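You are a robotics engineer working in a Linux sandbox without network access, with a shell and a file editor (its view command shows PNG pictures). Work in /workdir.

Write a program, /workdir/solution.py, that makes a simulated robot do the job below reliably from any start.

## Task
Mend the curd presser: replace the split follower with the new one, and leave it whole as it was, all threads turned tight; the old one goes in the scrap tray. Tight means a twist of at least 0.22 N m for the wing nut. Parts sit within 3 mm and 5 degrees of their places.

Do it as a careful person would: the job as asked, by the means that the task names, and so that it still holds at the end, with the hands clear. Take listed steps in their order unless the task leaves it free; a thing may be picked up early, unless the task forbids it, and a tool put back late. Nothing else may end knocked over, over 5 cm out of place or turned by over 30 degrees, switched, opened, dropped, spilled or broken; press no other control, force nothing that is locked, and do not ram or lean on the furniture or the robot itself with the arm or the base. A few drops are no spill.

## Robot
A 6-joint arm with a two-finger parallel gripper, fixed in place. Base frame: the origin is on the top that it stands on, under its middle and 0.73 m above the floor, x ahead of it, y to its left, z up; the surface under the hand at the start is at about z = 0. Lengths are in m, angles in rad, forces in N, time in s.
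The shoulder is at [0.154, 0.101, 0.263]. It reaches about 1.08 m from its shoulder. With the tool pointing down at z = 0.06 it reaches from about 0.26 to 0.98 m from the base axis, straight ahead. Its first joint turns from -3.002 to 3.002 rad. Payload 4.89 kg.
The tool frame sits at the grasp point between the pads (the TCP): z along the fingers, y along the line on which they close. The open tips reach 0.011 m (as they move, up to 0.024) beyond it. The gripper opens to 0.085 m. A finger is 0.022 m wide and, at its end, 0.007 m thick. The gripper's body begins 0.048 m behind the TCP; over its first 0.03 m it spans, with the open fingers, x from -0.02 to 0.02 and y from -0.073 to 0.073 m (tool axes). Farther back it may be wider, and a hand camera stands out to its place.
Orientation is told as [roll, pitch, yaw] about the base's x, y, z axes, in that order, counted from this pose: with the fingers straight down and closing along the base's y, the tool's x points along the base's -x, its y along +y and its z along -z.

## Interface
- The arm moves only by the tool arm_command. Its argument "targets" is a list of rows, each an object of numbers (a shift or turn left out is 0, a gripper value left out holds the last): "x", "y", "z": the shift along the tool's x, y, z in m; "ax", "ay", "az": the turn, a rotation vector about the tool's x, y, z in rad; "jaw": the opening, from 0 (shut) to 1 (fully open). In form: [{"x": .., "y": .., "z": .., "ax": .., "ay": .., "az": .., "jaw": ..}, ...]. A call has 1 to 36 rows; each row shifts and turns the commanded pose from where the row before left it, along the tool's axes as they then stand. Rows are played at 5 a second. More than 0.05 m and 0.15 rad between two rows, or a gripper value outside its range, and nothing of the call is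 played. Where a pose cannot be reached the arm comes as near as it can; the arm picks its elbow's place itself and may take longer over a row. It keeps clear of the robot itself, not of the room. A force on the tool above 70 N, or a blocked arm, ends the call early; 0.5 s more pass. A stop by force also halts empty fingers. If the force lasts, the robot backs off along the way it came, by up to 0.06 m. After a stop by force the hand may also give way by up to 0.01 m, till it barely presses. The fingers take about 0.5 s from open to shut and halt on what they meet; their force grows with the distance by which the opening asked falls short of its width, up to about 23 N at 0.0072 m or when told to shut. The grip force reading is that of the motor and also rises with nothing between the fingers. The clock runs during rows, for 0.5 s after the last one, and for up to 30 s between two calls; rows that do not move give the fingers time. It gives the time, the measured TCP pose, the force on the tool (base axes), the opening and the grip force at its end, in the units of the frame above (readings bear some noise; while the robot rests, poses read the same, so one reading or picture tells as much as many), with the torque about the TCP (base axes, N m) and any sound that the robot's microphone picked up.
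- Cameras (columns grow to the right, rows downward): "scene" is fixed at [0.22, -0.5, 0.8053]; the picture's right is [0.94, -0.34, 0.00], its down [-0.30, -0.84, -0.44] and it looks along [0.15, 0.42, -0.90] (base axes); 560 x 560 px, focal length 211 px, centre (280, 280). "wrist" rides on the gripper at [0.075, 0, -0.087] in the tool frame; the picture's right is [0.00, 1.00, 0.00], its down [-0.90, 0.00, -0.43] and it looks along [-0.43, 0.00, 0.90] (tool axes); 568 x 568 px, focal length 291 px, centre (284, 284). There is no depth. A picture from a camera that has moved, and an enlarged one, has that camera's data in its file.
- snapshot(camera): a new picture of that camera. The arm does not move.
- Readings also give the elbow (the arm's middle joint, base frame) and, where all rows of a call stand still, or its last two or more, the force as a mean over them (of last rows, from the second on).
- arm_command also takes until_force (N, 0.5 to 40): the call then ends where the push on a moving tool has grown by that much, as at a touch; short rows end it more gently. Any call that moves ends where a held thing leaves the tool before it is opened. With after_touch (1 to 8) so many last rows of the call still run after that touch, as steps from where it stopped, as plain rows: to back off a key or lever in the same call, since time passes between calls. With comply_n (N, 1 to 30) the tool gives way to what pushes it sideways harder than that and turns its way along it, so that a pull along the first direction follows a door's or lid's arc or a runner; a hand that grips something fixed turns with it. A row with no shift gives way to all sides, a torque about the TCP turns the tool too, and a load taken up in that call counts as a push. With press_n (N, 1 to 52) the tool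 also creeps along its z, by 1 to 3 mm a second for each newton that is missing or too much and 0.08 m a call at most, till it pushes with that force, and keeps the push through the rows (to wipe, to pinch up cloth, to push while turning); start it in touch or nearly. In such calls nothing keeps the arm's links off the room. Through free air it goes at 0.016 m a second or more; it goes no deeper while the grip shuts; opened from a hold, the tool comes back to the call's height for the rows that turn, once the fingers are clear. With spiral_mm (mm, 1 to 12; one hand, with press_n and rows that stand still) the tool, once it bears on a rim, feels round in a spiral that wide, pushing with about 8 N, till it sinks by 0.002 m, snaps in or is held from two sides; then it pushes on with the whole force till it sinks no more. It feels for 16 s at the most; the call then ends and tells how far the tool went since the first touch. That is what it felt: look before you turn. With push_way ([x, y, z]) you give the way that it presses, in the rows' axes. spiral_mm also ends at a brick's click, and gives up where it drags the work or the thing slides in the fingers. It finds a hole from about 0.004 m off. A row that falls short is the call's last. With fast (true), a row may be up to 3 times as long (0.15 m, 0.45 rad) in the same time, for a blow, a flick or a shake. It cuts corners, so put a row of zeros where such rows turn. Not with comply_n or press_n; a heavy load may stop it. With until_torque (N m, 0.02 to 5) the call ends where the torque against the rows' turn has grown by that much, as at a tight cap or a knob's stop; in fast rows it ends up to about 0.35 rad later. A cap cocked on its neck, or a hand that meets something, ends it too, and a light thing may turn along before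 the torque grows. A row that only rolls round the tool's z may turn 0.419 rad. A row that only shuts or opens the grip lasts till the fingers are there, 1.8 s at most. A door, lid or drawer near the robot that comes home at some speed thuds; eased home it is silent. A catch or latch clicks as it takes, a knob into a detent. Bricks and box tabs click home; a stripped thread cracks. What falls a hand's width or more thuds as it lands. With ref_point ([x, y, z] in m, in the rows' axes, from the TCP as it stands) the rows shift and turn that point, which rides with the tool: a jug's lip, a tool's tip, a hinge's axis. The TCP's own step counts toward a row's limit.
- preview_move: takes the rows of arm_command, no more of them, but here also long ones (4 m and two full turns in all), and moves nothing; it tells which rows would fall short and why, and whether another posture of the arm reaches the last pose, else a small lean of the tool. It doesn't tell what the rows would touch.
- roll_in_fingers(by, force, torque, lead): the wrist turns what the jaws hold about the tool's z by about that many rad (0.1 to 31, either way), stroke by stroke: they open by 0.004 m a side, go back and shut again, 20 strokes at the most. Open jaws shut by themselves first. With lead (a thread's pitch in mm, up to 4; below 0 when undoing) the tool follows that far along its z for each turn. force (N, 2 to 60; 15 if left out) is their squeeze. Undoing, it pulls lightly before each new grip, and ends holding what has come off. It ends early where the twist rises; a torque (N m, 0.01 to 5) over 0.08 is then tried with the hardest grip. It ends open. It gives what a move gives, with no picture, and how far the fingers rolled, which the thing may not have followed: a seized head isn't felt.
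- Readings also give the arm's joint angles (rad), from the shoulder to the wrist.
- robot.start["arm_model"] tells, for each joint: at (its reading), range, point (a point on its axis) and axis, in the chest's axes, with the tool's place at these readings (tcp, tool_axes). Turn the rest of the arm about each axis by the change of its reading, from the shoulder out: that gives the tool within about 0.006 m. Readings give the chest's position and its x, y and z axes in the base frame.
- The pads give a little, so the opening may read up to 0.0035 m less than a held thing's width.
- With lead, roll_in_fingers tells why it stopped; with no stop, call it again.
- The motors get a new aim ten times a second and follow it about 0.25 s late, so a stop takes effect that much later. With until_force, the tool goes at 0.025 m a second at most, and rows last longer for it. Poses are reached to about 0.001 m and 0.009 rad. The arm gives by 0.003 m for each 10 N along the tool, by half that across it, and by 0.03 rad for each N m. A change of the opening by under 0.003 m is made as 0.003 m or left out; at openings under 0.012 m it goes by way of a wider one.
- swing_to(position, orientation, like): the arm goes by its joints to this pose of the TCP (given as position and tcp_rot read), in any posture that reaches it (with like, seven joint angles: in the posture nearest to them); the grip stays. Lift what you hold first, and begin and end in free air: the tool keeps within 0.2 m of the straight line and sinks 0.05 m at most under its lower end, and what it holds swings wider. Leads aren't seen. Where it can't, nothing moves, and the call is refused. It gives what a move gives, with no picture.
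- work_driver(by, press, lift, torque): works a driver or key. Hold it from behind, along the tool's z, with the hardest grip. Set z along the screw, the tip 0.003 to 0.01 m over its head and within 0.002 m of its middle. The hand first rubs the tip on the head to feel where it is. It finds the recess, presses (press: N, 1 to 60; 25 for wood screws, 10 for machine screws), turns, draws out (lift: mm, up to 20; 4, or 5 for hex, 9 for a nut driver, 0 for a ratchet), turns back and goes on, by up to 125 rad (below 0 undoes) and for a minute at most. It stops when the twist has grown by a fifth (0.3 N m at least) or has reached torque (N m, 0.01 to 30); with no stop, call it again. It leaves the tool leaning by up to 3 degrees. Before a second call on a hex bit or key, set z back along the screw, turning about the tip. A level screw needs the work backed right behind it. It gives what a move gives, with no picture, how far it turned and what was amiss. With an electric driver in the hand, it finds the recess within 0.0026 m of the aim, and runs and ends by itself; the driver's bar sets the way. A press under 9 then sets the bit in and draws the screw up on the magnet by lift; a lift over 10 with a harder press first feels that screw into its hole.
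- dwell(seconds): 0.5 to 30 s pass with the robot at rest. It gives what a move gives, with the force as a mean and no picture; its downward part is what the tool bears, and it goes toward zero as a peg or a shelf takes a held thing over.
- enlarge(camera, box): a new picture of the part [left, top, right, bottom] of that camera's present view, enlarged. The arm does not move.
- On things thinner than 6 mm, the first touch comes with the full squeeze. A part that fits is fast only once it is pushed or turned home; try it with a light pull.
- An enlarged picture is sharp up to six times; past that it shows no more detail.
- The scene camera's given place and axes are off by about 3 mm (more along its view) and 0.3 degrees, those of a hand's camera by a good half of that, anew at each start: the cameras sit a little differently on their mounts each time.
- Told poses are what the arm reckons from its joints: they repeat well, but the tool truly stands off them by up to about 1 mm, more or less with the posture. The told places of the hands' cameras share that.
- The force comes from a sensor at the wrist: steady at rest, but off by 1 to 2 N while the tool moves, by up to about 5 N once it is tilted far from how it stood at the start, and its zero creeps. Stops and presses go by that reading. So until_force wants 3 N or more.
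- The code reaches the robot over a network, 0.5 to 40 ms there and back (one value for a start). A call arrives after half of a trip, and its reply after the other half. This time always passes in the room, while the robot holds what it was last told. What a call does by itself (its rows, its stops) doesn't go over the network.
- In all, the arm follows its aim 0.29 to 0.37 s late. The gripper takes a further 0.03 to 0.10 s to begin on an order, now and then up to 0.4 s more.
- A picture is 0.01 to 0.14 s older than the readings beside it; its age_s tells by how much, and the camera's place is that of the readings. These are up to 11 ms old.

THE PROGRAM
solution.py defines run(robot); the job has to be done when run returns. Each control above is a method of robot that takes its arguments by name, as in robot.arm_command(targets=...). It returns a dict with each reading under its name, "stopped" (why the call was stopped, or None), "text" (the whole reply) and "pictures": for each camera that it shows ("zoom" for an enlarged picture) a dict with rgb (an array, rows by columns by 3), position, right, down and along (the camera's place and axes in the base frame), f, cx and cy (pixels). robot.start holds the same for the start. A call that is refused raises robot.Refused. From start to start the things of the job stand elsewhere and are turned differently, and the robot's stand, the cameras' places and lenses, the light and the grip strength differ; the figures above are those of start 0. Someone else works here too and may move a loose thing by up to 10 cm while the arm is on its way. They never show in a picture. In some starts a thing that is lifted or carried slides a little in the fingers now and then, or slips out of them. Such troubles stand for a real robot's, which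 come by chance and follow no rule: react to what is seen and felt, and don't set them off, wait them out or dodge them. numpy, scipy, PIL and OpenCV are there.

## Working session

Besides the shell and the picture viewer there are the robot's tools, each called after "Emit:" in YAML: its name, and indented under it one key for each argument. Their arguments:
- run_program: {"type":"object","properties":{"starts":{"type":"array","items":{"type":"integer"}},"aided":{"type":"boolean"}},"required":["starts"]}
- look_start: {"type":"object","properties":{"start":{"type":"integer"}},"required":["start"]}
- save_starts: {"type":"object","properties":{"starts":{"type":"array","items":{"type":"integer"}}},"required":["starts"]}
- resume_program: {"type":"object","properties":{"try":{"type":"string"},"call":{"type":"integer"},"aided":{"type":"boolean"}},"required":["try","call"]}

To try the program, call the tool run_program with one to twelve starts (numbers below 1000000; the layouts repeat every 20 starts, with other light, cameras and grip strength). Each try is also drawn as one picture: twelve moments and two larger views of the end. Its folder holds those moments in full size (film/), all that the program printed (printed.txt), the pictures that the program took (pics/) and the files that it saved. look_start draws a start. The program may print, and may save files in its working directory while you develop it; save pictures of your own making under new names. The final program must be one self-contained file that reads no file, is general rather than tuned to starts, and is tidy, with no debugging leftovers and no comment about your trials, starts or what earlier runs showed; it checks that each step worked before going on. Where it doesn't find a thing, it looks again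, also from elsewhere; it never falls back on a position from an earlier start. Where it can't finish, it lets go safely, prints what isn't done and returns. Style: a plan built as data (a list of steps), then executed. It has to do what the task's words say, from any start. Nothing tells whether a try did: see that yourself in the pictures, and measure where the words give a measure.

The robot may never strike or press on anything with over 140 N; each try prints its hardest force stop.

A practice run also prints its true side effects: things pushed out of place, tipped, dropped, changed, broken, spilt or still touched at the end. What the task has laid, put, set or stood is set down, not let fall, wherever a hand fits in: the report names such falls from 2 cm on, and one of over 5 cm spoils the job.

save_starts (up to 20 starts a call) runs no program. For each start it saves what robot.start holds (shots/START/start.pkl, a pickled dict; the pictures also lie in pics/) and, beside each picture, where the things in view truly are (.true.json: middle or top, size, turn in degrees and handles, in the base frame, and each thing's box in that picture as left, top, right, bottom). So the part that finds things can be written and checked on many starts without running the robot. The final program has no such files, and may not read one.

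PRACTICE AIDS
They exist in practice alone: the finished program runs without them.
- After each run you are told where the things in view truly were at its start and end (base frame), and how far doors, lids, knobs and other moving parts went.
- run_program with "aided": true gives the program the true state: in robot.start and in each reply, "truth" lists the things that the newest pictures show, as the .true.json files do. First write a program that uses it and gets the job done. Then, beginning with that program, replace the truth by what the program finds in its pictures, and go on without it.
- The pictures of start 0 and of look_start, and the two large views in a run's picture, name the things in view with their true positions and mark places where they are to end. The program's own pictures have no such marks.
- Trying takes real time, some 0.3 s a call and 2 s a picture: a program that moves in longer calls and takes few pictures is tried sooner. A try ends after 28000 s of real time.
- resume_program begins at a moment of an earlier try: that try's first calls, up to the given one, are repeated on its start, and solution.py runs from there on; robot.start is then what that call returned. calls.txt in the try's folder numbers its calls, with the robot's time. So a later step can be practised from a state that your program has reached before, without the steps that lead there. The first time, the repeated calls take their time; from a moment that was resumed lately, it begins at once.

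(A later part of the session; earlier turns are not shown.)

```bash
cd /workdir && cat dev/p1_vision.py
```

```text
"""Mend the curd presser: swap its split follower for the new one and close it up again.

Things are found by fitting their known shapes to the edges in the pictures. All poses are
4 x 4 matrices in the base frame, unless a name says otherwise; lengths are in metres.
"""
import contextlib
import copy
import math

import cv2
import numpy as np
from scipy.ndimage import distance_transform_edt
from scipy.spatial import ConvexHull
from scipy.spatial.transform import Rotation

PI = math.pi
MM = 0.001
UP = np.array([0.0, 0.0, 1.0])
QUADRANTS = ((1, 1), (-1, 1), (-1, -1), (1, -1))


class Trouble(Exception):
    """A step did not work out and cannot be put right."""


# ------------------------------------------------------------------------------------ poses

def shift(x=0.0, y=0.0, z=0.0):
    pose = np.eye(4)
    pose[:3, 3] = x, y, z
    return pose


def turn(x=0.0, y=0.0, z=0.0):
    pose = np.eye(4)
    pose[:3, :3] = Rotation.from_rotvec([x, y, z]).as_matrix()
    return pose


def nudge(six):
    """The small motion given by three shifts and a rotation vector."""
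    return shift(*six[:3]) @ turn(*six[3:])


def apply(pose, points):
    return np.asarray(points) @ pose[:3, :3].T + pose[:3, 3]


def inverse(pose):
    return np.linalg.inv(pose)


def heading(pose):
    return math.atan2(pose[1, 0], pose[0, 0])


def tilt(pose):
    return math.acos(min(1.0, max(-1.0, pose[2, 2])))


def upright(pose):
    return tilt(pose) < 0.3


def wrap(angle, period=2 * PI):
    return (angle + period / 2) % period - period / 2


def level(position, yaw):
    return shift(*position) @ turn(z=yaw)


def at_height(pose, z):
    return shift(z=z - pose[2, 3]) @ pose


def apart(one, other):
    """The level distance between two poses."""
    return float(np.linalg.norm(one[:2, 3] - other[:2, 3]))


# ----------------------------------------------------------------------------------- shapes

class Shape:
    """Convex solids, and points along their edges: place, direction and the two face normals."""

    def __init__(self, solids=(), edges=(), rounded=()):
        self.solids = list(solids)
        self.edges = np.array(edges, float).reshape(-1, 4, 3)
        self.rounded = np.array(rounded, bool)
        self.planes = [np.unique(ConvexHull(s).equations.round(7), axis=0) for s in self.solids]

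    def __add__(self, other):
        return Shape(self.solids + other.solids, np.concatenate([self.edges, other.edges]),
                     np.concatenate([self.rounded, other.rounded]))

    def at(self, pose):
        edges = self.edges @ pose[:3, :3].T
        edges[:, 0] += pose[:3, 3]
        return Shape([apply(pose, s) for s in self.solids], edges, self.rounded)

    def corners(self):
        return np.concatenate(self.solids)

    def hides(self, eye, points):
        """Which of the points lie in a solid or behind one, seen from the eye."""
        hidden = np.zeros(len(points), bool)
        for planes in self.planes:
            start = planes[:, :3] @ eye + planes[:, 3] + 0.2 * MM
            end = points @ planes[:, :3].T + planes[:, 3] + 0.2 * MM
            cut = start / np.where(np.abs(start - end) < 1e-12, 1e-12, start - end)
            enter = np.where(start > 0, cut, 0.0).max(axis=1)
            leave = np.where(end > 0, cut, 1.0).min(axis=1)
            hidden |= (enter < leave) & ~((start > 0) & (end > 0)).any(axis=1)
        return hidden

    def meets(self, points, margin):
        """Whether any of the points lies within about `margin` of a solid."""
        return any(((points @ planes[:, :3].T + planes[:, 3]).max(axis=1) < margin).any()
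                   for planes in self.planes)

    def visible(self, eye):
        """The points and directions of the edges that show from the eye."""
        facing = np.einsum("ijk,ik->ij", self.edges[:, 2:], eye - self.edges[:, 0]) > 0
        edges = self.edges[np.where(self.rounded, facing.sum(axis=1) == 1, facing.any(axis=1))]
        edges = edges[~self.hides(eye, edges[:, 0])]
        return edges[:, 0], edges[:, 1]


def prism(foot, top, spacing):
    """The solid between two matching polygons, with edge points about `spacing` apart."""
    foot, top = np.array(foot, float), np.array(top, float)
    middle = (foot.mean(axis=0) + top.mean(axis=0)) / 2

    def normal(a, b, c):
        n = np.cross(b - a, c - a)
        return n / np.linalg.norm(n) * np.sign(n @ (a - middle))

    sides = [normal(foot[i - 1], foot[i], top[i]) for i in range(len(foot))]
    edges, rounded = [], []
    for i, side in enumerate(sides):
        for a, b, face in ((foot[i - 1], foot[i], normal(*foot[:3])),
                           (top[i - 1], top[i], normal(*top[:3])),
                           (foot[i - 1], top[i - 1], sides[i - 1])):
            length = np.linalg.norm(b - a)
            count = max(1, round(length / spacing))
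            for part in (np.arange(count) + 0.5) / count:
                edges.append([a + part * (b - a), (b - a) / length, side, face])
                rounded.append(side @ face > 0.95)
    return Shape([np.concatenate([foot, top])], edges, rounded)


def block(length, width, low, high, spacing=1.0):
    outline = [(i * length / 2, j * width / 2, 0) for i, j in QUADRANTS]
    return prism(outline + low * UP, outline + high * UP, spacing)


def circle(radius, z, count):
    angles = np.arange(count) * 2 * PI / count
    return np.stack([radius * np.cos(angles), radius * np.sin(angles), np.full(count, z)], axis=1)


def drum(foot_radius, top_radius, low, high, spacing, count=48):
    return prism(circle(foot_radius, low, count), circle(top_radius, high, count), spacing)


def pan(length, width, height, corner, flare, spacing):
    """A block with round corners, of which only the outline counts."""
    arc = circle(1, 0, 16)[:5]
    outline = [apply(turn(z=k * PI / 2), arc) for k in range(4)]
    middles = [(i * (length / 2 - corner), j * (width / 2 - corner), 0) for i, j in QUADRANTS]
    foot, top = (np.concatenate([way * radius + middle for way, middle in zip(outline, middles)])
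                 for radius in (corner - flare, corner))
    solid = prism(foot, top + height * UP, spacing)
    return Shape(solid.solids, solid.edges, [True] * len(solid.edges))


def rim(radius, z, count, facing=1):
    """The round edge of a hole in a level face."""
    edges = [[p, np.cross(UP, p) / radius, facing * UP, facing * UP]
             for p in circle(radius, z, count)]
    return Shape([], edges, [False] * count)


def both_ends(shape):
    return shape + shape.at(turn(z=PI))


STUD_X = 0.085           # the studs stand this far from the presser's middle
STUD_TOP = 0.1745
BOARD_TOP = 0.020
MOULD_TOP = 0.099
CURD_TOP = 0.072
BAR_FOOT = 0.138
NUT_SEAT = 0.156
THREAD = 0.0072          # how far a nut travels between its seat and the thread's start
PITCH = 0.00125
TRAY_FLOOR = 0.004

WING_OUTLINE = ((6, 9), (13, 21), (19.6, 21), (20.9, 13), (13.8, 4.2), (6, 2))
WING = prism([(x * MM, -1.9 * MM, z * MM) for x, z in WING_OUTLINE],
             [(x * MM, 1.9 * MM, z * MM) for x, z in WING_OUTLINE], 1.5 * MM)
NUT = (drum(0.009, 0.0075, 0, 0.011, 1.5 * MM, 36) + both_ends(WING)
       + rim(0.0044, 0.011, 24) + rim(0.0044, 0, 24, -1))
BAR = block(0.216, 0.036, 0, 0.018, 4 * MM) + both_ends(
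    (rim(0.0053, 0.018, 20) + rim(0.0053, 0, 20, -1)).at(shift(STUD_X)))
FOLLOWER = drum(0.0499, 0.0499, 0.001, 0.0125, 5 * MM, 64) + drum(0.0176, 0.0176, 0.012, 0.0655, 5 * MM)
TRAY = pan(0.1685, 0.1485, 0.029, 0.012, 0.002, 8 * MM)
STUD = drum(0.004, 0.004, BOARD_TOP, STUD_TOP - 0.003, 8 * MM, 20) + drum(
    0.0033, 0.0031, STUD_TOP - 0.003, STUD_TOP, 3 * MM, 20)
STUDS = both_ends(STUD.at(shift(STUD_X)))
MOULD = drum(0.055, 0.055, 0.024, MOULD_TOP, 6 * MM, 64) + rim(0.052, MOULD_TOP, 64)
MOULD_WALL = sum((block(0.004, 0.022, BOARD_TOP, MOULD_TOP + MM).at(turn(z=k * PI / 8) @ shift(0.0535))
                  for k in range(16)), Shape())
BOARD = block(0.230, 0.150, 0, BOARD_TOP, 5 * MM)
PRESSER = (BOARD + STUDS + MOULD + BAR.at(shift(z=BAR_FOOT))
           + both_ends(NUT.at(shift(STUD_X, 0, NUT_SEAT))))

FINGER_HALF = 0.011      # half a finger's width


def tip_reach(gap):
    """How far the fingertips reach beyond the TCP at this opening."""
    return math.sqrt(0.057 ** 2 - (gap / 2 - 0.0052) ** 2) - 0.033


def gripper(gap):
    """Blocks, in the hand's frame, that cover what the gripper hides from its camera."""
    tip = -tip_reach(gap)
    finger = block(0.025, 0.017, tip - MM, tip + 0.045).at(shift(y=gap / 2 + 0.0075))
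    link = block(0.040, 0.060, tip + 0.036, 0.090).at(shift(y=gap / 2 + 0.026))
    return both_ends(finger + link) + block(0.046, 0.150, 0.046, 0.150)


WRIST = block(0.155, 0.040, 0.083, 0.130).at(shift(-0.022)) + drum(0.042, 0.042, 0.078, 0.240, 1.0, 12)


# --------------------------------------------------------------------------------- pictures

def told_camera(picture):
    axes = np.column_stack([picture["right"], picture["down"], picture["along"]])
    camera = shift(*picture["position"])
    camera[:3, :3] = Rotation.from_matrix(axes).as_matrix()
    return camera


class View:
    """A picture, the pose of its camera, and the solids that stand in its way."""

    def __init__(self, picture, camera=None, screen=Shape()):
        self.rgb = np.asarray(picture["rgb"], np.float32)[..., :3]
        self.focal = picture["f"]
        self.centre = np.array([picture["cx"], picture["cy"]]) - 0.5
        self.told = self.camera = told_camera(picture) if camera is None else camera
        self.screen = screen
        self.smooth = cv2.GaussianBlur(self.rgb, (0, 0), 0.8)
        self.tone = np.log(self.smooth + 25.0)

    @property
    def eye(self):
        return self.camera[:3, 3]

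    def project(self, points, camera=None):
        camera = self.camera if camera is None else camera
        local = (np.asarray(points) - camera[:3, 3]) @ camera[:3, :3]
        return self.centre + self.focal * local[..., :2] / np.maximum(local[..., 2:], 1e-3)

    def ground(self, pixel, z):
        """Where the ray through a pixel meets the height z; None if it does not."""
        ray = self.camera[:3, :3] @ np.append((np.asarray(pixel) - self.centre) / self.focal, 1)
        return self.eye + ray * (z - self.eye[2]) / ray[2] if ray[2] < -0.05 else None

    def scale(self, point):
        """Pixels for each metre at this point."""
        return self.focal / max(0.02, (point - self.eye) @ self.camera[:3, 2])

    def shows(self, points, margin=3):
        pixels = self.project(points)
        inside = (pixels > margin) & (pixels < np.array(self.rgb.shape[1::-1]) - 1 - margin)
        return inside.all(axis=1) & ~self.screen.hides(self.eye, points)

    def tinted(self, tint):
        """The same view, with edges only where `tint(rgb)` changes."""
        view = copy.copy(self)
        view.tone = np.repeat(tint(self.smooth)[..., None], 3, axis=2)
        return view

    def paint(self, likeness, unknown):
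        """The picture's `likeness`, with the value `unknown` where the screen hides the scene."""
        height, width = likeness.shape
        pixels = np.stack(np.meshgrid(np.arange(2, width, 4), np.arange(2, height, 4)), axis=-1)
        rays = np.insert((pixels.reshape(-1, 2) - self.centre) / self.focal, 2, 1, axis=1)
        hidden = self.screen.hides(self.eye, apply(self.camera, rays)).reshape(pixels.shape[:2])
        hidden = cv2.resize(hidden.astype(np.uint8), (width, height), interpolation=cv2.INTER_NEAREST)
        return np.where(hidden, np.float32(unknown), likeness.astype(np.float32))


def sample(image, pixels):
    pixels = pixels.astype(np.float32)
    return cv2.remap(image, pixels[..., 0], pixels[..., 1], cv2.INTER_LINEAR,
                     borderMode=cv2.BORDER_REPLICATE)


def match_edges(view, shape, pose, reach):
    """Looks across each visible edge, up to `reach` metres, for the picture's own edge.

    Gives the edge points (in the shape's frame), their normals in the picture, the pixels
    found and a weight, which is 0 where there was no edge to be seen.
    """
    points, directions = shape.visible(apply(inverse(pose), view.eye))
    shown = view.shows(apply(pose, points))
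    points, directions = points[shown], directions[shown]
    if not len(points):
        return points, np.zeros((0, 2)), np.zeros((0, 2)), np.zeros(0)
    pixels = view.project(apply(pose, points))
    along = view.project(apply(pose, points + 1e-4 * directions)) - pixels
    along /= np.linalg.norm(along, axis=1, keepdims=True) + 1e-12
    across = along[:, ::-1] * [1, -1]
    span = int(np.clip(reach * view.scale(pose[:3, 3]), 3, 60))
    steps = np.arange(-span - 2, span + 3)
    lines = pixels[:, None] + steps[:, None] * across[:, None]
    profile = sum(sample(view.tone, lines + k * along[:, None]) for k in (-1.5, 0, 1.5)) / 3
    slope = np.linalg.norm(profile[:, 2:] - profile[:, :-2], axis=2) / 2
    inner = slope[:, 1:-1]
    peaks = (inner >= slope[:, :-2]) & (inner > slope[:, 2:])
    nearness = np.exp(-1.5 * (steps[2:-2] / span) ** 2)
    best = np.argmax(peaks * np.sqrt(inner) * nearness, axis=1)
    rows = np.arange(len(best))
    left, peak, right = (slope[rows, best + k] for k in range(3))
    offset = best - span + np.clip(0.5 * (left - right) / (left - 2 * peak + right - 1e-9), -1, 1)
    weight = np.clip((peak - 0.02) / 0.06, 0, 1) * peaks[rows, best]
    return points, across, pixels + offset[:, None] * across, weight


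def adjust(views, shape, model, spread, reaches, start=0.0):
    """Fits the numbers of `model(numbers, view) -> (pose, camera)` to the views' edges.

    `spread` tells how far each number may be expected from 0; `reaches` narrows the search.
    """
    spread = np.array(spread, float)
    unit = np.eye(len(spread))
    scaled = start / np.where(spread > 0, spread, np.inf)
    for reach in np.repeat(reaches, 2):
        misses, slopes, weights, slacks = [], [], [], []
        for view in views:
            pose, view.camera = model(scaled * spread, view)
            points, across, found, weight = match_edges(view, shape, pose, reach)
            tried = [model((scaled + step) * spread, view) for step in (0, *(0.01 * unit))]
            miss = np.array([((view.project(apply(there, points), camera) - found) * across).sum(1)
                             for there, camera in tried])
            misses.append(miss[0])
            slopes.append((miss[1:] - miss[0]).T / 0.01)
            weights.append(weight)
            slacks.append(np.full(len(weight), max(0.6, 0.4 * reach * view.scale(pose[:3, 3]))))
        miss, slope, weight, slack = map(np.concatenate, (misses, slopes, weights, slacks))
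        step = np.zeros(len(spread))
        for _ in range(6):
            trust = weight / (slack ** 2 + (miss + slope @ step) ** 2)
            step = -np.linalg.solve(slope.T * trust @ slope + unit, slope.T * trust @ miss + scaled)
        scaled += step
    return scaled * spread


LIKELY, SURE = 0.50, 0.75    # supports from which a fit is believed, and not bettered


def support(view, shape, pose):
    """The share of the shape's visible edge points that lie on an edge of the picture."""
    points, across, found, weight = match_edges(view, shape, pose, 0)
    if len(points) < 25:
        return 0.0
    miss = np.abs(((view.project(apply(pose, points)) - found) * across).sum(axis=1))
    slack = max(1.2, 0.25 * MM * view.scale(pose[:3, 3]))
    return float(np.mean(np.minimum(1, 2 * weight) * (miss < slack)))


def fit(view, shape, pose, spread, reaches, axes=np.eye(4)):
    """Refines a pose; `spread` holds its three shifts and three turns along `axes`."""
    pivot = axes.copy()
    pivot[:3, 3] = apply(pose, shape.corners().mean(axis=0))
    rest = inverse(pivot) @ pose

    def model(six, seen):
        return pivot @ nudge(six) @ rest, seen.camera

    return model(adjust([view], shape, model, spread, reaches), view)[0]


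def best_fit(view, shape, guesses, spread, reaches, axes=np.eye(4)):
    """Refines guesses until one fits very well; gives the best one's support and pose."""
    best = 0.0, None
    for guess in guesses:
        pose = fit(view, shape, guess, spread, reaches, axes)
        best = max(best, (support(view, shape, pose), pose), key=lambda entry: entry[0])
        if best[0] > SURE:
            break
    return best


def calibrate(views, presser):
    """Fits the presser's pose and the hand camera's mount to views from several sides.

    Gives the fit's support, the pose and the mount's correction.
    """
    def model(numbers, view):
        return (presser @ shift(*numbers[:2]) @ turn(z=numbers[2]), view.told @ nudge(numbers[3:]))

    def grade(numbers):
        for view in views:
            pose, view.camera = model(numbers, view)
        return np.mean([support(view, PRESSER, pose) for view in views])

    spread = [0.01, 0.01, 0.05, 2 * MM, 2 * MM, 3 * MM, 0.004, 0.004, 0.004]
    bare = BOARD + MOULD + BAR.at(shift(z=BAR_FOOT))
    best = np.zeros(len(spread))
    for number in (5, 0, 4, 3, 1, 5):
        starts = [best + step * np.eye(len(spread))[number] for step in (-3 * MM, 3 * MM)]
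        rough = [adjust(views, bare, model, spread,
                        (8 * MM, 5 * MM, 3 * MM), start) for start in starts]
        fine = [adjust(views, PRESSER, model, spread, (3 * MM, 2 * MM, 1.5 * MM, MM), start)
                for start in rough]
        best = max([best] + fine, key=grade)
    return grade(best), model(best, views[0])[0], nudge(best[3:])
```

```bash
cd /workdir && cat dev/p2_seek.py dev/p3_arm.py
```

```text
# ---------------------------------------------------------------------------------- colours

def ramp(values, low, high):
    return np.clip((values - low) / (high - low), 0, 1)


def warmth(rgb):
    return (rgb[..., 0] - rgb[..., 2]) / (rgb.sum(axis=-1) + 30)


def redness(rgb):
    return (rgb[..., 0] - rgb[..., 1]) / (rgb.sum(axis=-1) + 30)


def red(rgb):
    return ramp(redness(rgb), 0.24, 0.36)


def brown(rgb):
    """How much a colour is like wood or brass, as against the blue bench and the red tray."""
    return ramp(warmth(rgb), 0.04, 0.14) * (1 - red(rgb))


def look_up(image, pixels, outside=0.0):
    columns, rows = np.moveaxis(np.rint(np.clip(pixels, -1, 1e4)).astype(int), -1, 0)
    inside = (columns >= 0) & (columns < image.shape[1]) & (rows >= 0) & (rows < image.shape[0])
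    return np.where(inside, image[rows * inside, columns * inside], outside)


def lattice(centre, radius, step):
    line = np.arange(-radius, radius + step / 2, step)
    x, y = np.meshgrid(centre[0] + line, centre[1] + line)
    return np.stack([x, y, np.zeros_like(x)], axis=-1)


class Kind:
    """What a thing looks like.

    `period` is the turn after which it looks the same (0: round), `margin` the band of ground
    that should show round it, and `toppled` holds the tips and rolls at which it can lie.
    """

    def __init__(self, shape, colour, period, margin, toppled=(), coloured=None, by_colour=False):
        self.shape, self.colour, self.period, self.margin = shape, colour, period, margin
        self.by_colour = by_colour
        self.rests = [np.eye(4)] + [self.lying(*angles) for angles in toppled]
        mixes = np.random.default_rng(0)
        self.inner = np.concatenate([
            mixes.dirichlet(np.full(len(solid), 1.5 / len(solid)), 24) @ solid
            for solid in (coloured or shape).solids])

    def lying(self, tip, roll):
        pose = turn(y=math.radians(roll)) @ turn(x=math.radians(tip))
        corners = apply(pose, self.shape.corners())
        return shift(*-corners.mean(axis=0)[:2], -corners[:, 2].min()) @ pose

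    def surround(self, rest):
        """Evenly spaced points on the ground round the thing, when it lies in the pose `rest`."""
        corners = apply(rest, self.shape.corners())
        ways = circle(1, 0, 72)
        ring = corners[np.argmax(corners @ ways.T, axis=0)] + self.margin * ways
        ring[:, 2] = corners[:, 2].min()
        ring = np.concatenate([ring, ring[:1]])
        way = np.cumsum(np.linalg.norm(np.diff(ring, axis=0, prepend=ring[:1]), axis=1))
        stops = np.linspace(0, way[-1], 48, endpoint=False)
        return np.stack([np.interp(stops, way, column) for column in ring.T], axis=1)

    def places(self, centre, radius):
        """Points on the bench round `centre`, close enough together to find the thing."""
        return lattice(centre, radius, self.margin / 3).reshape(-1, 3)

    def spread(self, across, turned):
        """How far a thing that stands on a known level may be off its guessed pose."""
        return across, across, 0, 0, 0, turned


PRESSER_KIND = Kind(PRESSER, brown, PI, 0.025, coloured=BAR.at(shift(z=BAR_FOOT)) + both_ends(
    block(0.050, 0.150, 0, BOARD_TOP).at(shift(0.090))))
TRAY_KIND = Kind(TRAY, red, PI, 0.012, by_colour=True, coloured=both_ends(
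    block(0.004, 0.130, 0.02, 0.028).at(shift(0.080))
    + block(0.150, 0.004, 0.02, 0.028).at(shift(y=0.070))))
FOLLOWER_KIND = Kind(FOLLOWER, brown, 0, 0.012, toppled=[(121, 0)])
BAR_KIND = Kind(BAR, brown, PI, 0.012)
NUT_KIND = Kind(NUT, brown, PI, 0.007, toppled=[(125, 0), (92, 19), (92, -19)])


def seek(view, kind, places, rest=np.eye(4), count=5):
    """The likeliest poses of a thing among `places`, by its colour and that of the ground."""
    likeness = view.paint(kind.colour(view.smooth), 0.5)
    inner, outer = apply(rest, kind.inner), kind.surround(rest)

    def share(points):
        return look_up(likeness, view.project(places[:, None] + points), 0.5).mean(axis=1)

    near = cv2.dilate(likeness, np.ones((7, 7), np.uint8))
    places = places[look_up(near, view.project(places + [0, 0, np.median(inner[:, 2])])) > 0.6]
    places = places[share(outer[::4]) < 0.7]
    period = kind.period if upright(rest) else 2 * PI
    yaws = np.arange(0, period, PI / 18) if period else [0.0]
    scores = np.array([share(apply(turn(z=yaw), inner)) * (1 - share(apply(turn(z=yaw), outer)))
                       for yaw in yaws])
    found = []
    while len(found) < count and scores.size and scores.max() > 0.45:
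        row, column = np.unravel_index(scores.argmax(), scores.shape)
        found.append(level(places[column], yaws[row]) @ rest)
        alike = np.abs(wrap(np.subtract(yaws, yaws[row]))) < PI / 2 if period > PI else slice(None)
        scores[alike] *= np.linalg.norm(places - places[column], axis=1) > 3 * kind.margin
    return found


def sight(view, kind, places, taken=()):
    """The pose of a thing among `places`, but not at a `taken` pose; None if none is seen."""
    guesses = (pose for rest in kind.rests for pose in seek(view, kind, places, rest)
               if all(np.linalg.norm((pose - other)[:3, 3]) > 0.018 for other in taken))
    grade, pose = best_fit(view.tinted(kind.colour) if kind.by_colour else view, kind.shape, guesses,
                           kind.spread(kind.margin, 0.2), kind.margin * np.array([0.6, 0.4, 0.2, 0.1]))
    return pose if grade > LIKELY else None


class Ground:
    """A map of the bare bench round a place, from one picture; x and y follow `frame`."""

    STEP = 0.005

    def __init__(self, view, frame, radius):
        self.frame, self.radius = frame, radius
        self.cells = lattice((0, 0), radius, self.STEP)
        blurred = cv2.GaussianBlur(view.rgb, (0, 0), 2.0)
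        pixels = view.project(apply(frame, self.cells))
        warm = look_up(view.paint(warmth(blurred), np.nan), pixels, np.nan)
        light = look_up(blurred.sum(axis=-1), pixels)
        warm -= np.nanpercentile(warm, 30)
        light /= np.median(light[np.abs(warm) < 0.03])
        self.bare = (warm < np.where(light > 1.7, 0.07, 0.12)) & (light > 0.3)

    def mark(self, pose, radius, bare):
        place = apply(inverse(self.frame), pose[:3, 3])
        self.bare[np.linalg.norm((self.cells - place)[..., :2], axis=-1) < radius] = bare

    def room(self, points):
        """How far each point, given in the map's frame, is from all that is not bare."""
        distances = distance_transform_edt(self.bare) * self.STEP
        return look_up(distances, (points[..., :2] + self.radius) / self.STEP)


# ---------------------------------------------------------------------------------- the arm

TRAVEL = 0.26            # with the TCP this high, the hand and its load clear the presser
LOOKOUT = 0.36           # and this high, all else on the bench
TWIST_LIMIT = 2.85       # the last joint is kept within this angle
FULL_GAP = 0.085
LEANS = (-0.79, 1.05)    # how far the hand can lean about its y with its fingertips on the bench


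class Slipped(Exception):
    """What the fingers held has left them."""


class Arm:
    """Moves the hand, whose frame sits at the TCP with z up and x away from the camera."""

    def __init__(self, robot):
        self.robot = robot
        self.loaded = False
        self.read(robot.start)
        self.aim = self.hand
        model = robot.start["arm_model"]
        self.base = np.add(robot.start["chest position"], model["point"][0])[:2]
        self.offset = np.subtract(model["tcp"], model["point"][0]) @ model["axis"][1]
        self.mount = inverse(self.hand) @ told_camera(robot.start["pictures"]["wrist"])

    def read(self, reply):
        self.hand = shift(*reply["position"])
        self.hand[:3, :3] = Rotation.from_euler("xyz", reply["tcp_rot"]).as_matrix()
        self.gap = reply["finger_gap"]
        self.joints = list(reply["joint angles"])
        self.torque = reply["torque"][2]
        if self.loaded and self.gap < 2 * MM:
            self.loaded = False
            self.aim = self.hand
            raise Slipped()

    def pause(self):
        self.read(self.robot.dwell(seconds=0.5))

    def radius(self, pose):
        return float(np.linalg.norm(pose[:2, 3] - self.base))

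    def bearing(self, pose):
        """The first joint's angle with the hand at this pose."""
        x, y = pose[:2, 3] - self.base
        return math.atan2(y, x) - math.asin(self.offset / max(self.radius(pose), 0.2))

    def twist(self, pose):
        """The last joint's angle with the hand at this pose."""
        return wrap(self.joints[-1] + self.bearing(pose) - self.bearing(self.hand)
                    - heading(pose) + heading(self.hand))

    def easy(self, position, yaw=0.0, period=0):
        """The level hand at a position, turned to a like yaw that twists the wrist least."""
        twist = self.twist(level(position, yaw))
        return level(position, yaw + twist - (wrap(twist, period) if period else 0))

    def elbows(self, hand):
        """Points along the links that carry the hand at this pose."""
        end = hand @ shift(z=0.242)
        across = turn(z=self.bearing(end))[:3, 1]
        link = np.cross(across, hand[:3, 2])
        bend = end[:3, 3] - 0.1 * link / np.linalg.norm(link)
        return np.concatenate([np.linspace(end[:3, 3], bend, 3),
                               np.linspace(bend, bend - 0.13 * across, 4)])

    def clears(self, hand, opening, points):
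        """Whether the hand at this pose, and its links, keep off the bench and the points."""
        elbows = self.elbows(hand)
        if elbows[:, 2].min() < 0.08 or (np.linalg.norm(points[:, None] - elbows, axis=2) < 0.07).any():
            return False
        return not (gripper(opening * FULL_GAP) + WRIST).meets(apply(inverse(hand), points), 2 * MM)

    def rows(self, start, goal, step, angle=0.14):
        """Rows along the straight line, turning the way round that the wrist allows."""
        yaw = (wrap(self.bearing(goal) - self.bearing(start))
               - self.twist(goal) + self.twist(start))
        leans = [Rotation.from_matrix((turn(z=-heading(pose)) @ pose)[:3, :3]).as_rotvec()
                 for pose in (start, goal)]
        way = goal[:3, 3] - start[:3, 3]
        count = max(1, math.ceil(np.linalg.norm(way) / step),
                    math.ceil((abs(yaw) + np.linalg.norm(leans[1] - leans[0])) / angle))
        poses = [level(start[:3, 3] + part * way, heading(start) + part * yaw)
                 @ turn(*(leans[0] + part * (leans[1] - leans[0])))
                 for part in np.linspace(0, 1, count + 1)]
        return [as_row(inverse(a) @ b) for a, b in zip(poses, poses[1:])]

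    def play(self, rows, **options):
        """Plays rows; tells whether they ran to their end."""
        for first in range(0, len(rows), 36):
            batch = rows[first:first + 36]
            reply = self.robot.arm_command(targets=batch, **options)
            self.read(reply)
            if reply["stopped"] or "out of reach" in reply["text"]:
                self.aim = self.hand
                return False
            for row in batch:
                self.aim = self.aim @ from_row(row)
        return True

    def reaches(self, *poses):
        """Whether the arm can go along straight lines through these poses."""
        legs = zip((self.aim,) + poses, poses)
        rows = [row for start, goal in legs for row in self.rows(start, goal, 1.0, 1.0)]
        return "fall short" not in self.robot.preview_move(targets=rows)["text"]

    def move(self, goal):
        if not self.play(self.rows(self.aim, goal, 0.025 if self.loaded else 0.04)):
            self.pause()
            raise Trouble("the arm was stopped on its way")

    def rise(self, z):
        if self.aim[2, 3] < z - MM:
            self.move(at_height(self.aim, z))

    def travel(self, goal):
        """Goes to a pose, over the top of things unless it is close by."""
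        if apart(self.aim, goal) > 0.025 or abs(self.twist(goal) - self.twist(self.aim)) > 0.5:
            self.rise(TRAVEL)
            over = at_height(goal, max(TRAVEL, goal[2, 3]))
            if apart(self.aim, goal) < 0.025 or self.reaches(over):
                self.move(over)
            else:
                self.swing(at_height(goal, max(LOOKOUT, goal[2, 3])))
        if not np.allclose(self.aim, goal, atol=1e-5):
            self.move(goal)

    def swing(self, goal):
        self.rise(LOOKOUT)
        angles = Rotation.from_matrix(goal[:3, :3]).as_euler("xyz")
        like = [self.bearing(goal)] + self.joints[1:-1] + [self.twist(goal)]
        try:
            reply = self.robot.swing_to(position=goal[:3, 3].tolist(), orientation=angles.tolist(),
                                        like=[float(angle) for angle in like])
        except self.robot.Refused:
            raise Trouble("the arm cannot get there") from None
        self.read(reply)
        self.aim = self.hand if reply["stopped"] else goal
        if reply["stopped"]:
            self.pause()
            raise Trouble("the arm was stopped on its way")

    def settle(self, goal, slack=0.9 * MM):
        """Goes to a pose close by, and trims it while the readings show it off by over `slack`."""
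        self.move(goal)
        for _ in range(4):
            off = goal[:3, 3] - self.hand[:3, 3]
            lean = Rotation.from_matrix(self.hand[:3, :3].T @ goal[:3, :3]).as_rotvec()
            askew = np.linalg.norm(lean) > 0.014
            if np.linalg.norm(off * [1, 1, 0.6]) < slack and not askew:
                break
            self.aim = shift(*-0.6 * off) @ goal @ turn(*-0.7 * askew * lean)
            self.move(goal)

    def feel(self, goal, force, step):
        """Goes to a pose till it meets something; tells whether it did."""
        start = self.aim
        if self.play(self.rows(start, goal, step), until_force=force):
            return False
        self.pause()
        way = goal[:3, 3] - start[:3, 3]
        self.aim = shift(*way * (way @ (self.hand - goal)[:3, 3]) / (way @ way)) @ goal
        return True

    def jaws(self, opening):
        self.loaded = False
        self.play([{"jaw": opening}])


def as_row(motion):
    """A motion along the hand's axes as a row along the tool's."""
    numbers = np.append(motion[:3, 3], Rotation.from_matrix(motion[:3, :3]).as_rotvec())
    return {name: float(sign * number) for (name, sign), number in zip(ROW_AXES.items(), numbers)}


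def from_row(row):
    return nudge([sign * row.get(name, 0.0) for name, sign in ROW_AXES.items()])


ROW_AXES = {"x": -1, "y": 1, "z": -1, "ax": -1, "ay": 1, "az": -1}
```

```bash
cd /workdir && sed -n 1,330p dev/p4_job.py
```

```text
# ---------------------------------------------------------------------------------- the job

TIGHT = 0.32             # N m: well over the 0.22 asked for
SNUG = 0.12              # N m: a nut that takes this much has stopped running freely


class Part:
    """A loose part: how it is gripped, where it belongs in the presser and where it is."""

    def __init__(self, kind, grip, pinch, width, jaw, home=None, mouth=None):
        self.kind, self.shape = kind, kind.shape
        self.grip = grip         # the TCP's height over its foot when it is held
        self.look = self.shape.corners()[:, 2].max() + 0.030     # and for a close look
        self.pinch = pinch       # the height on its axis at which leaning fingers take it
        self.width = width
        self.jaw = jaw           # the opening that clears it
        self.home = home         # in the presser's frame
        self.mouth = mouth       # the height at which its foot meets what it goes on or in
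        self.pose = None
        self.hold = None         # in the hand's frame

    def corners(self):
        return apply(self.pose, self.shape.corners())


def wing_nut(x):
    return Part(NUT_KIND, 0.026, 0.013, 0.018, 0.6, shift(x, 0, NUT_SEAT), STUD_TOP)


def cross_bar():
    return Part(BAR_KIND, 0.025, 0.012, 0.036, 0.75, shift(z=BAR_FOOT), STUD_TOP)


def follower():
    return Part(FOLLOWER_KIND, 0.056, 0.045, 0.036, 0.75, shift(z=CURD_TOP), MOULD_TOP)


def righting(hold):
    """The hand's lean about its y at which a part with this hold is most upright."""
    return -math.atan2(hold[0, 2], hold[2, 2])


class Job:
    """The steps of the plan, and what they share."""

    def __init__(self, robot):
        self.robot = robot
        self.arm = Arm(robot)
        self.presser = None
        self.front = 1           # the presser's side, along its y, with the most bare bench
        self.load = None
        self.tray = Part(TRAY_KIND, 0, 0, 0, 1.0)
        self.parts = {"near nut": wing_nut(-STUD_X), "far nut": wing_nut(STUD_X),
                      "cross bar": cross_bar(), "split follower": follower(),
                      "new follower": follower()}

    # Looking

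    def look(self, at=None, behind=Shape()):
        """A picture of the hand's camera, enlarged round the points `at` if they are given."""
        arm = self.arm
        arm.pause()
        camera = arm.hand @ arm.mount
        whole = View(self.robot.start["pictures"]["wrist"], camera)
        picture = self.picture("wrist", whole, at)
        return View(picture, camera, gripper(arm.gap).at(arm.hand) + behind)

    def picture(self, name, whole, at):
        size = min(whole.rgb.shape[:2])
        if at is not None:
            pixels = whole.project(at)
            side = max(size / 5, 1.5 * np.ptp(pixels, axis=0).max())
            if side < 0.8 * size:
                middle = (pixels.min(axis=0) + pixels.max(axis=0)) / 2
                left, top = (int(n) for n in np.clip(middle - side / 2, 0, size - side - 1))
                box = [left, top, left + int(side), top + int(side)]
                return self.robot.enlarge(camera=name, box=box)["pictures"]["zoom"]
        return self.robot.snapshot(camera=name)["pictures"][name]

    def scene(self):
        return View(self.robot.snapshot(camera="scene")["pictures"]["scene"])

    def lookouts(self, centre, height, spacing):
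        """Pictures from over a place, then from all round it, as far as the arm gets."""
        stations = [(0.0, 0.0, height, 0.0)] + [(0.0, 0.0, LOOKOUT, yaw) for yaw in (PI / 2, -PI / 2)]
        stations += [(x, y, LOOKOUT, 0.0) for x, y, _ in circle(spacing, 0, 6)]
        for x, y, z, yaw in stations:
            hand = self.arm.easy((centre[0] + x, centre[1] + y, z)) @ turn(z=yaw)
            if 0.3 < self.arm.radius(hand) < 0.9:
                try:
                    self.arm.rise(z if x or y else TRAVEL)
                    self.arm.travel(hand)
                except Trouble:
                    continue
                yield self.look()

    def in_presser(self, pose):
        x, y, z = apply(inverse(self.presser), pose[:3, 3])
        return abs(x) < 0.1 and abs(y) < 0.03 and z > 0.05

    def others(self, part):
        return [other for other in self.parts.values() if other is not part and other.pose is not None]

    def obstacles(self, part, floor):
        """Points on all that is known to stand over the height `floor`, but for one part."""
        things = [((BOARD + STUDS + MOULD), self.presser)] + [
            (other.shape, other.pose) for other in self.others(part) + [self.tray]]
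        points = np.concatenate([apply(pose, shape.edges[:, 0]) for shape, pose in things])
        return points[points[:, 2] > floor + 3 * MM]

    def search(self, view, part, centre, radius, dismissed=()):
        """A part's pose near `centre`: on the bench, on the presser's board or in the tray."""
        places = part.kind.places(centre, radius)
        for shape, pose, top in ((BOARD, self.presser, BOARD_TOP), (TRAY, self.tray.pose, TRAY_FLOOR)):
            if pose is not None and part is not self.tray:
                inside = np.abs(apply(inverse(pose), places)) < shape.corners().max(axis=0)
                places[inside[:, 0] & inside[:, 1], 2] = top
        taken = [other.pose for other in self.others(part)] + list(dismissed)
        return sight(view, part.kind, places, taken)

    def find(self, part, dismissed=()):
        """Looks for a part round where it was last seen; gives the picture that shows it."""
        centre = (self.presser if part.pose is None else part.pose)[:2, 3]
        for view in self.lookouts(centre, TRAVEL, 0.25):
            for radius in (0.03, 0.16, 0.45):
                pose = self.search(view, part, centre, radius, dismissed)
                if pose is not None:
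                    part.pose = pose
                    return view
        raise Trouble("it is nowhere to be seen")

    def view_at(self, part, guess, spread):
        """Takes a close picture of a part; tells whether it is near the guessed pose."""
        behind = (STUDS + MOULD_WALL).at(self.presser)
        view = self.look(apply(guess, part.shape.corners()), behind)
        turns = range(10) if part.kind is NUT_KIND and upright(guess) else [0]
        guesses = [guess @ turn(z=wrap(k * PI / 10, PI)) for k in turns]
        grade, pose = best_fit(view, part.shape, guesses, spread,
                               part.kind.margin * np.array([0.4, 0.25, 0.15, 0.08]))
        if grade < SURE and not self.in_presser(guess):
            other = self.search(view, part, guess[:2, 3], 2 * part.kind.margin)
            if other is not None and support(view, part.shape, other) > grade:
                grade, pose = support(view, part.shape, other), other
        if grade > LIKELY:
            part.pose = pose
        return grade > LIKELY

    def over(self, part, pose, height):
        """The level hand this high over a part's pose, ready to grip it."""
        yaw = heading(pose if part.kind.period else self.presser)
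        return self.arm.easy(pose[:3, 3] + height * UP, yaw, PI)

    # Finding the work

    def survey(self):
        """Finds the presser, the tray and the new follower, and calibrates the hand's camera."""
        self.arm.jaws(1.0)
        views = self.measure_presser()
        for name, part in self.parts.items():
            if name != "new follower":
                part.pose = self.presser @ part.home
        for part in (self.tray, self.parts["new follower"]):
            for view in views:
                part.pose = self.search(view, part, self.presser[:2, 3], 0.5)
                if part.pose is not None:
                    break
            else:
                self.find(part)
        ground = Ground(views[0], self.presser, 0.35)
        self.front = 1 if ground.cells[ground.bare][:, 1].mean() > 0 else -1

    def presser_leads(self):
        """Poses at which the presser may be, from ever more pictures."""
        pictures = self.robot.start["pictures"]
        places = PRESSER_KIND.places(self.arm.base, 0.95)
        for view in (View(pictures["scene"]), View(pictures["wrist"])):
            yield from seek(view, PRESSER_KIND, places, count=1)
        for view in self.lookouts(self.robot.start["position"], LOOKOUT, 0.35):
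            for each in (view, self.scene()):
                yield from seek(each, PRESSER_KIND, places, count=1)

    def measure_presser(self):
        arm = self.arm
        for lead in self.presser_leads():
            if not 0.3 < arm.radius(lead) < 0.9:
                continue
            arm.rise(LOOKOUT)
            arm.travel(arm.easy(lead[:3, 3] + LOOKOUT * UP, heading(lead), PI))
            views = [self.look()]
            pose = sight(views[0], PRESSER_KIND, PRESSER_KIND.places(lead[:2, 3], 0.12))
            if pose is None:
                continue
            hand = arm.easy(pose[:3, 3] + TRAVEL * UP)
            for yaw in (-0.75 * PI, -0.25 * PI, 0.25 * PI, 0.75 * PI):
                arm.travel(hand @ turn(z=yaw))
                views.append(self.look())
            grade, pose, correction = calibrate(views[1:], pose)
            if grade > LIKELY:
                for view in views:
                    view.camera = view.told @ correction
                arm.mount = arm.mount @ correction
                self.presser = arm.easy(pose[:3, 3], heading(pose), PI)
                return views
        raise Trouble("the presser is nowhere to be seen")

    def free_place(self, part, lean=0.0):
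        """A place on the bare bench beside the presser where a part can be laid."""
        arm = self.arm
        obstacles = self.obstacles(part, 0.0)
        half = part.shape.corners()[:, 0].max() - 0.02
        line = np.linspace([-half, 0, 0], [half, 0, 0], 9)
        for side, yaw, least in ((1, -1, 0.055), (1, -2, 0.04), (-1, 1, 0.055)):
            arm.travel(self.presser @ level((0, 0, LOOKOUT + 0.06), yaw * self.front * PI / 3))
            held = part.shape.at(arm.hand @ part.hold) if arm.loaded else Shape()
            ground = Ground(self.look(behind=held), self.presser, 0.55)
            for other in self.others(part):
                ground.mark(other.pose, 0.025, False)
            spots = ground.cells[::2, ::2].reshape(-1, 3)
            spots = spots[(side * self.front * spots[:, 1] > 0.16) & (np.abs(spots).max(axis=1) < 0.42)]
            room = ground.room(spots[:, None] + line).min(axis=1)
            cost = np.linalg.norm(spots * [0.7, 1, 0], axis=1) - 4 * np.minimum(room, 0.075)
            spots = spots[[index for index in np.argsort(cost) if room[index] > least]]
            while len(spots):
                place = self.presser @ shift(*spots[0])
                hands = [self.over(part, place, z) @ turn(y=lean) for z in (TRAVEL, part.grip)]
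                if (0.33 < arm.radius(place) < 0.85 and arm.clears(hands[1], part.jaw, obstacles)
                        and arm.reaches(*hands)):
                    return place
                spots = spots[np.linalg.norm(spots - spots[0], axis=1) > 0.035]
        raise Trouble("there is no free place on the bench")

    # Taking and putting

    def approach(self, part):
        """Brings the open hand close over a part that it has just seen there."""
        arm = self.arm
        arm.jaws(part.jaw)
        missed = []
        for _ in range(6):
            if self.in_presser(part.pose):
                hand = self.over(part, part.pose, part.look)
            else:
                hand = self.roomy_grip(part, self.find(part, missed[1:]))
                while hand[2, 3] < TRAVEL and not self.has_room(part, hand):
                    hand = shift(z=0.02) @ hand
            arm.travel(hand)
            if self.view_at(part, part.pose, part.kind.spread(3 * MM, 0.1)):
                return
            missed.append(part.pose)
            part.pose = at_height(part.pose, 0.0)
        raise Trouble("it does not show where it should be")

    def has_room(self, part, hand):
        """Whether the open hand can come straight down to this pose at a loose part."""
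        obstacles = self.obstacles(part, part.corners()[:, 2].min())
        return all(self.arm.clears(at_height(hand, z), part.jaw, obstacles)
                   for z in np.arange(hand[2, 3], 0.2, 0.02))

    def roomy_grip(self, part, view):
        """The hand over a loose part, turned to where camera and knuckles have room."""
        arm = self.arm
        ground = Ground(view, level(part.pose[:3, 3] * [1, 1, 0], 0), 0.25)
        for point in np.linspace(-1, 1, 11) * max(0, part.shape.corners()[:, 0].max() - 0.05):
            ground.mark(part.pose @ shift(point), 0.075, True)
        over = (*part.corners().mean(axis=0)[:2], part.corners()[:, 2].max() + 0.030)
        period = part.kind.period if upright(part.pose) else 0
        hand = arm.easy(over, heading(part.pose), period)
        hands = [hand @ turn(z=yaw) for yaw in np.arange(0, 2 * PI, period or PI / 8)]

        def merit(choice):
            bulk = apply(turn(z=heading(choice)), [(-0.08, 0, 0), (0, 0.05, 0), (0, -0.05, 0)])
            return (self.has_room(part, shift(z=part.grip - part.look) @ choice)
                    + min(ground.room(bulk).min(), 0.05) - 0.005 * abs(arm.twist(choice)))

        return max((each for each in hands if abs(arm.twist(each)) < TWIST_LIMIT), key=merit)

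    def grasp(self, part):
        """Closes the fingers on a part, wherever it is by now."""
        arm = self.arm
        for _ in range(6):
            self.approach(part)
            askew = wrap(heading(part.pose) - heading(arm.aim), PI) if part.kind.period else 0
            hand = level(part.pose[:3, 3] + part.grip * UP, heading(arm.aim) + askew)
            if not self.in_presser(part.pose) and not (upright(part.pose) and self.has_room(part, hand)):
                self.rescue(part)
                continue
            arm.settle(shift(z=part.look - part.grip) @ hand)
            if not arm.feel(hand, 6, 4 * MM):
                arm.settle(hand)
                arm.jaws(0.0)
                if abs(arm.gap - part.width) < 4 * MM:
                    part.hold = shift(z=-part.grip)
                    self.load, arm.loaded = part, True
                    return
                arm.jaws(part.jaw)
            arm.rise(part.pose[2, 3] + part.look)
        raise Trouble("the fingers do not get hold of it")

    def leaning_grips(self, part):
        """Hands that can take a toppled or hemmed-in part, those that right it best first."""
        pinch = apply(part.pose, part.pinch * UP)
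        floor = part.corners()[:, 2].min()
        if upright(part.pose):
            yaws = heading(part.pose) + np.arange(0, 2 * PI, PI if part.kind is BAR_KIND else PI / 2)
        else:
            yaws = math.atan2(part.pose[1, 2], part.pose[0, 2]) + np.array([0, PI])
        hands = []
        for yaw in yaws:
            for lean in np.linspace(LEANS[0], -LEANS[0], 7):
                corner = FINGER_HALF * lean / -LEANS[0]
                low = floor + 1.2 * MM + (FINGER_HALF - abs(corner)) * abs(math.sin(lean))
                tips = level((*pinch[:2], max(low, pinch[2] - 0.015)), yaw) @ turn(y=lean)
                width = min(np.ptp(part.corners() @ tips[:3, 1]), 0.042)
                hands.append(tips @ shift(-corner, 0, tip_reach(width)))

        def demerit(hand):
            lean = righting(inverse(hand) @ part.pose)
            return abs(lean - np.clip(lean, *LEANS)) + 0.1 * tilt(hand) + 0.02 * abs(self.arm.twist(hand))

        return sorted((hand for hand in hands if abs(self.arm.twist(hand)) < TWIST_LIMIT), key=demerit)

    def rescue(self, part):
        """Takes a toppled or hemmed-in part with a leaning hand and stands it on the free bench."""
        arm = self.arm
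        back = shift(z=0.045)
        arm.rise(TRAVEL)
        obstacles = self.obstacles(part, part.corners()[:, 2].min())
        for hand in self.leaning_grips(part):
```

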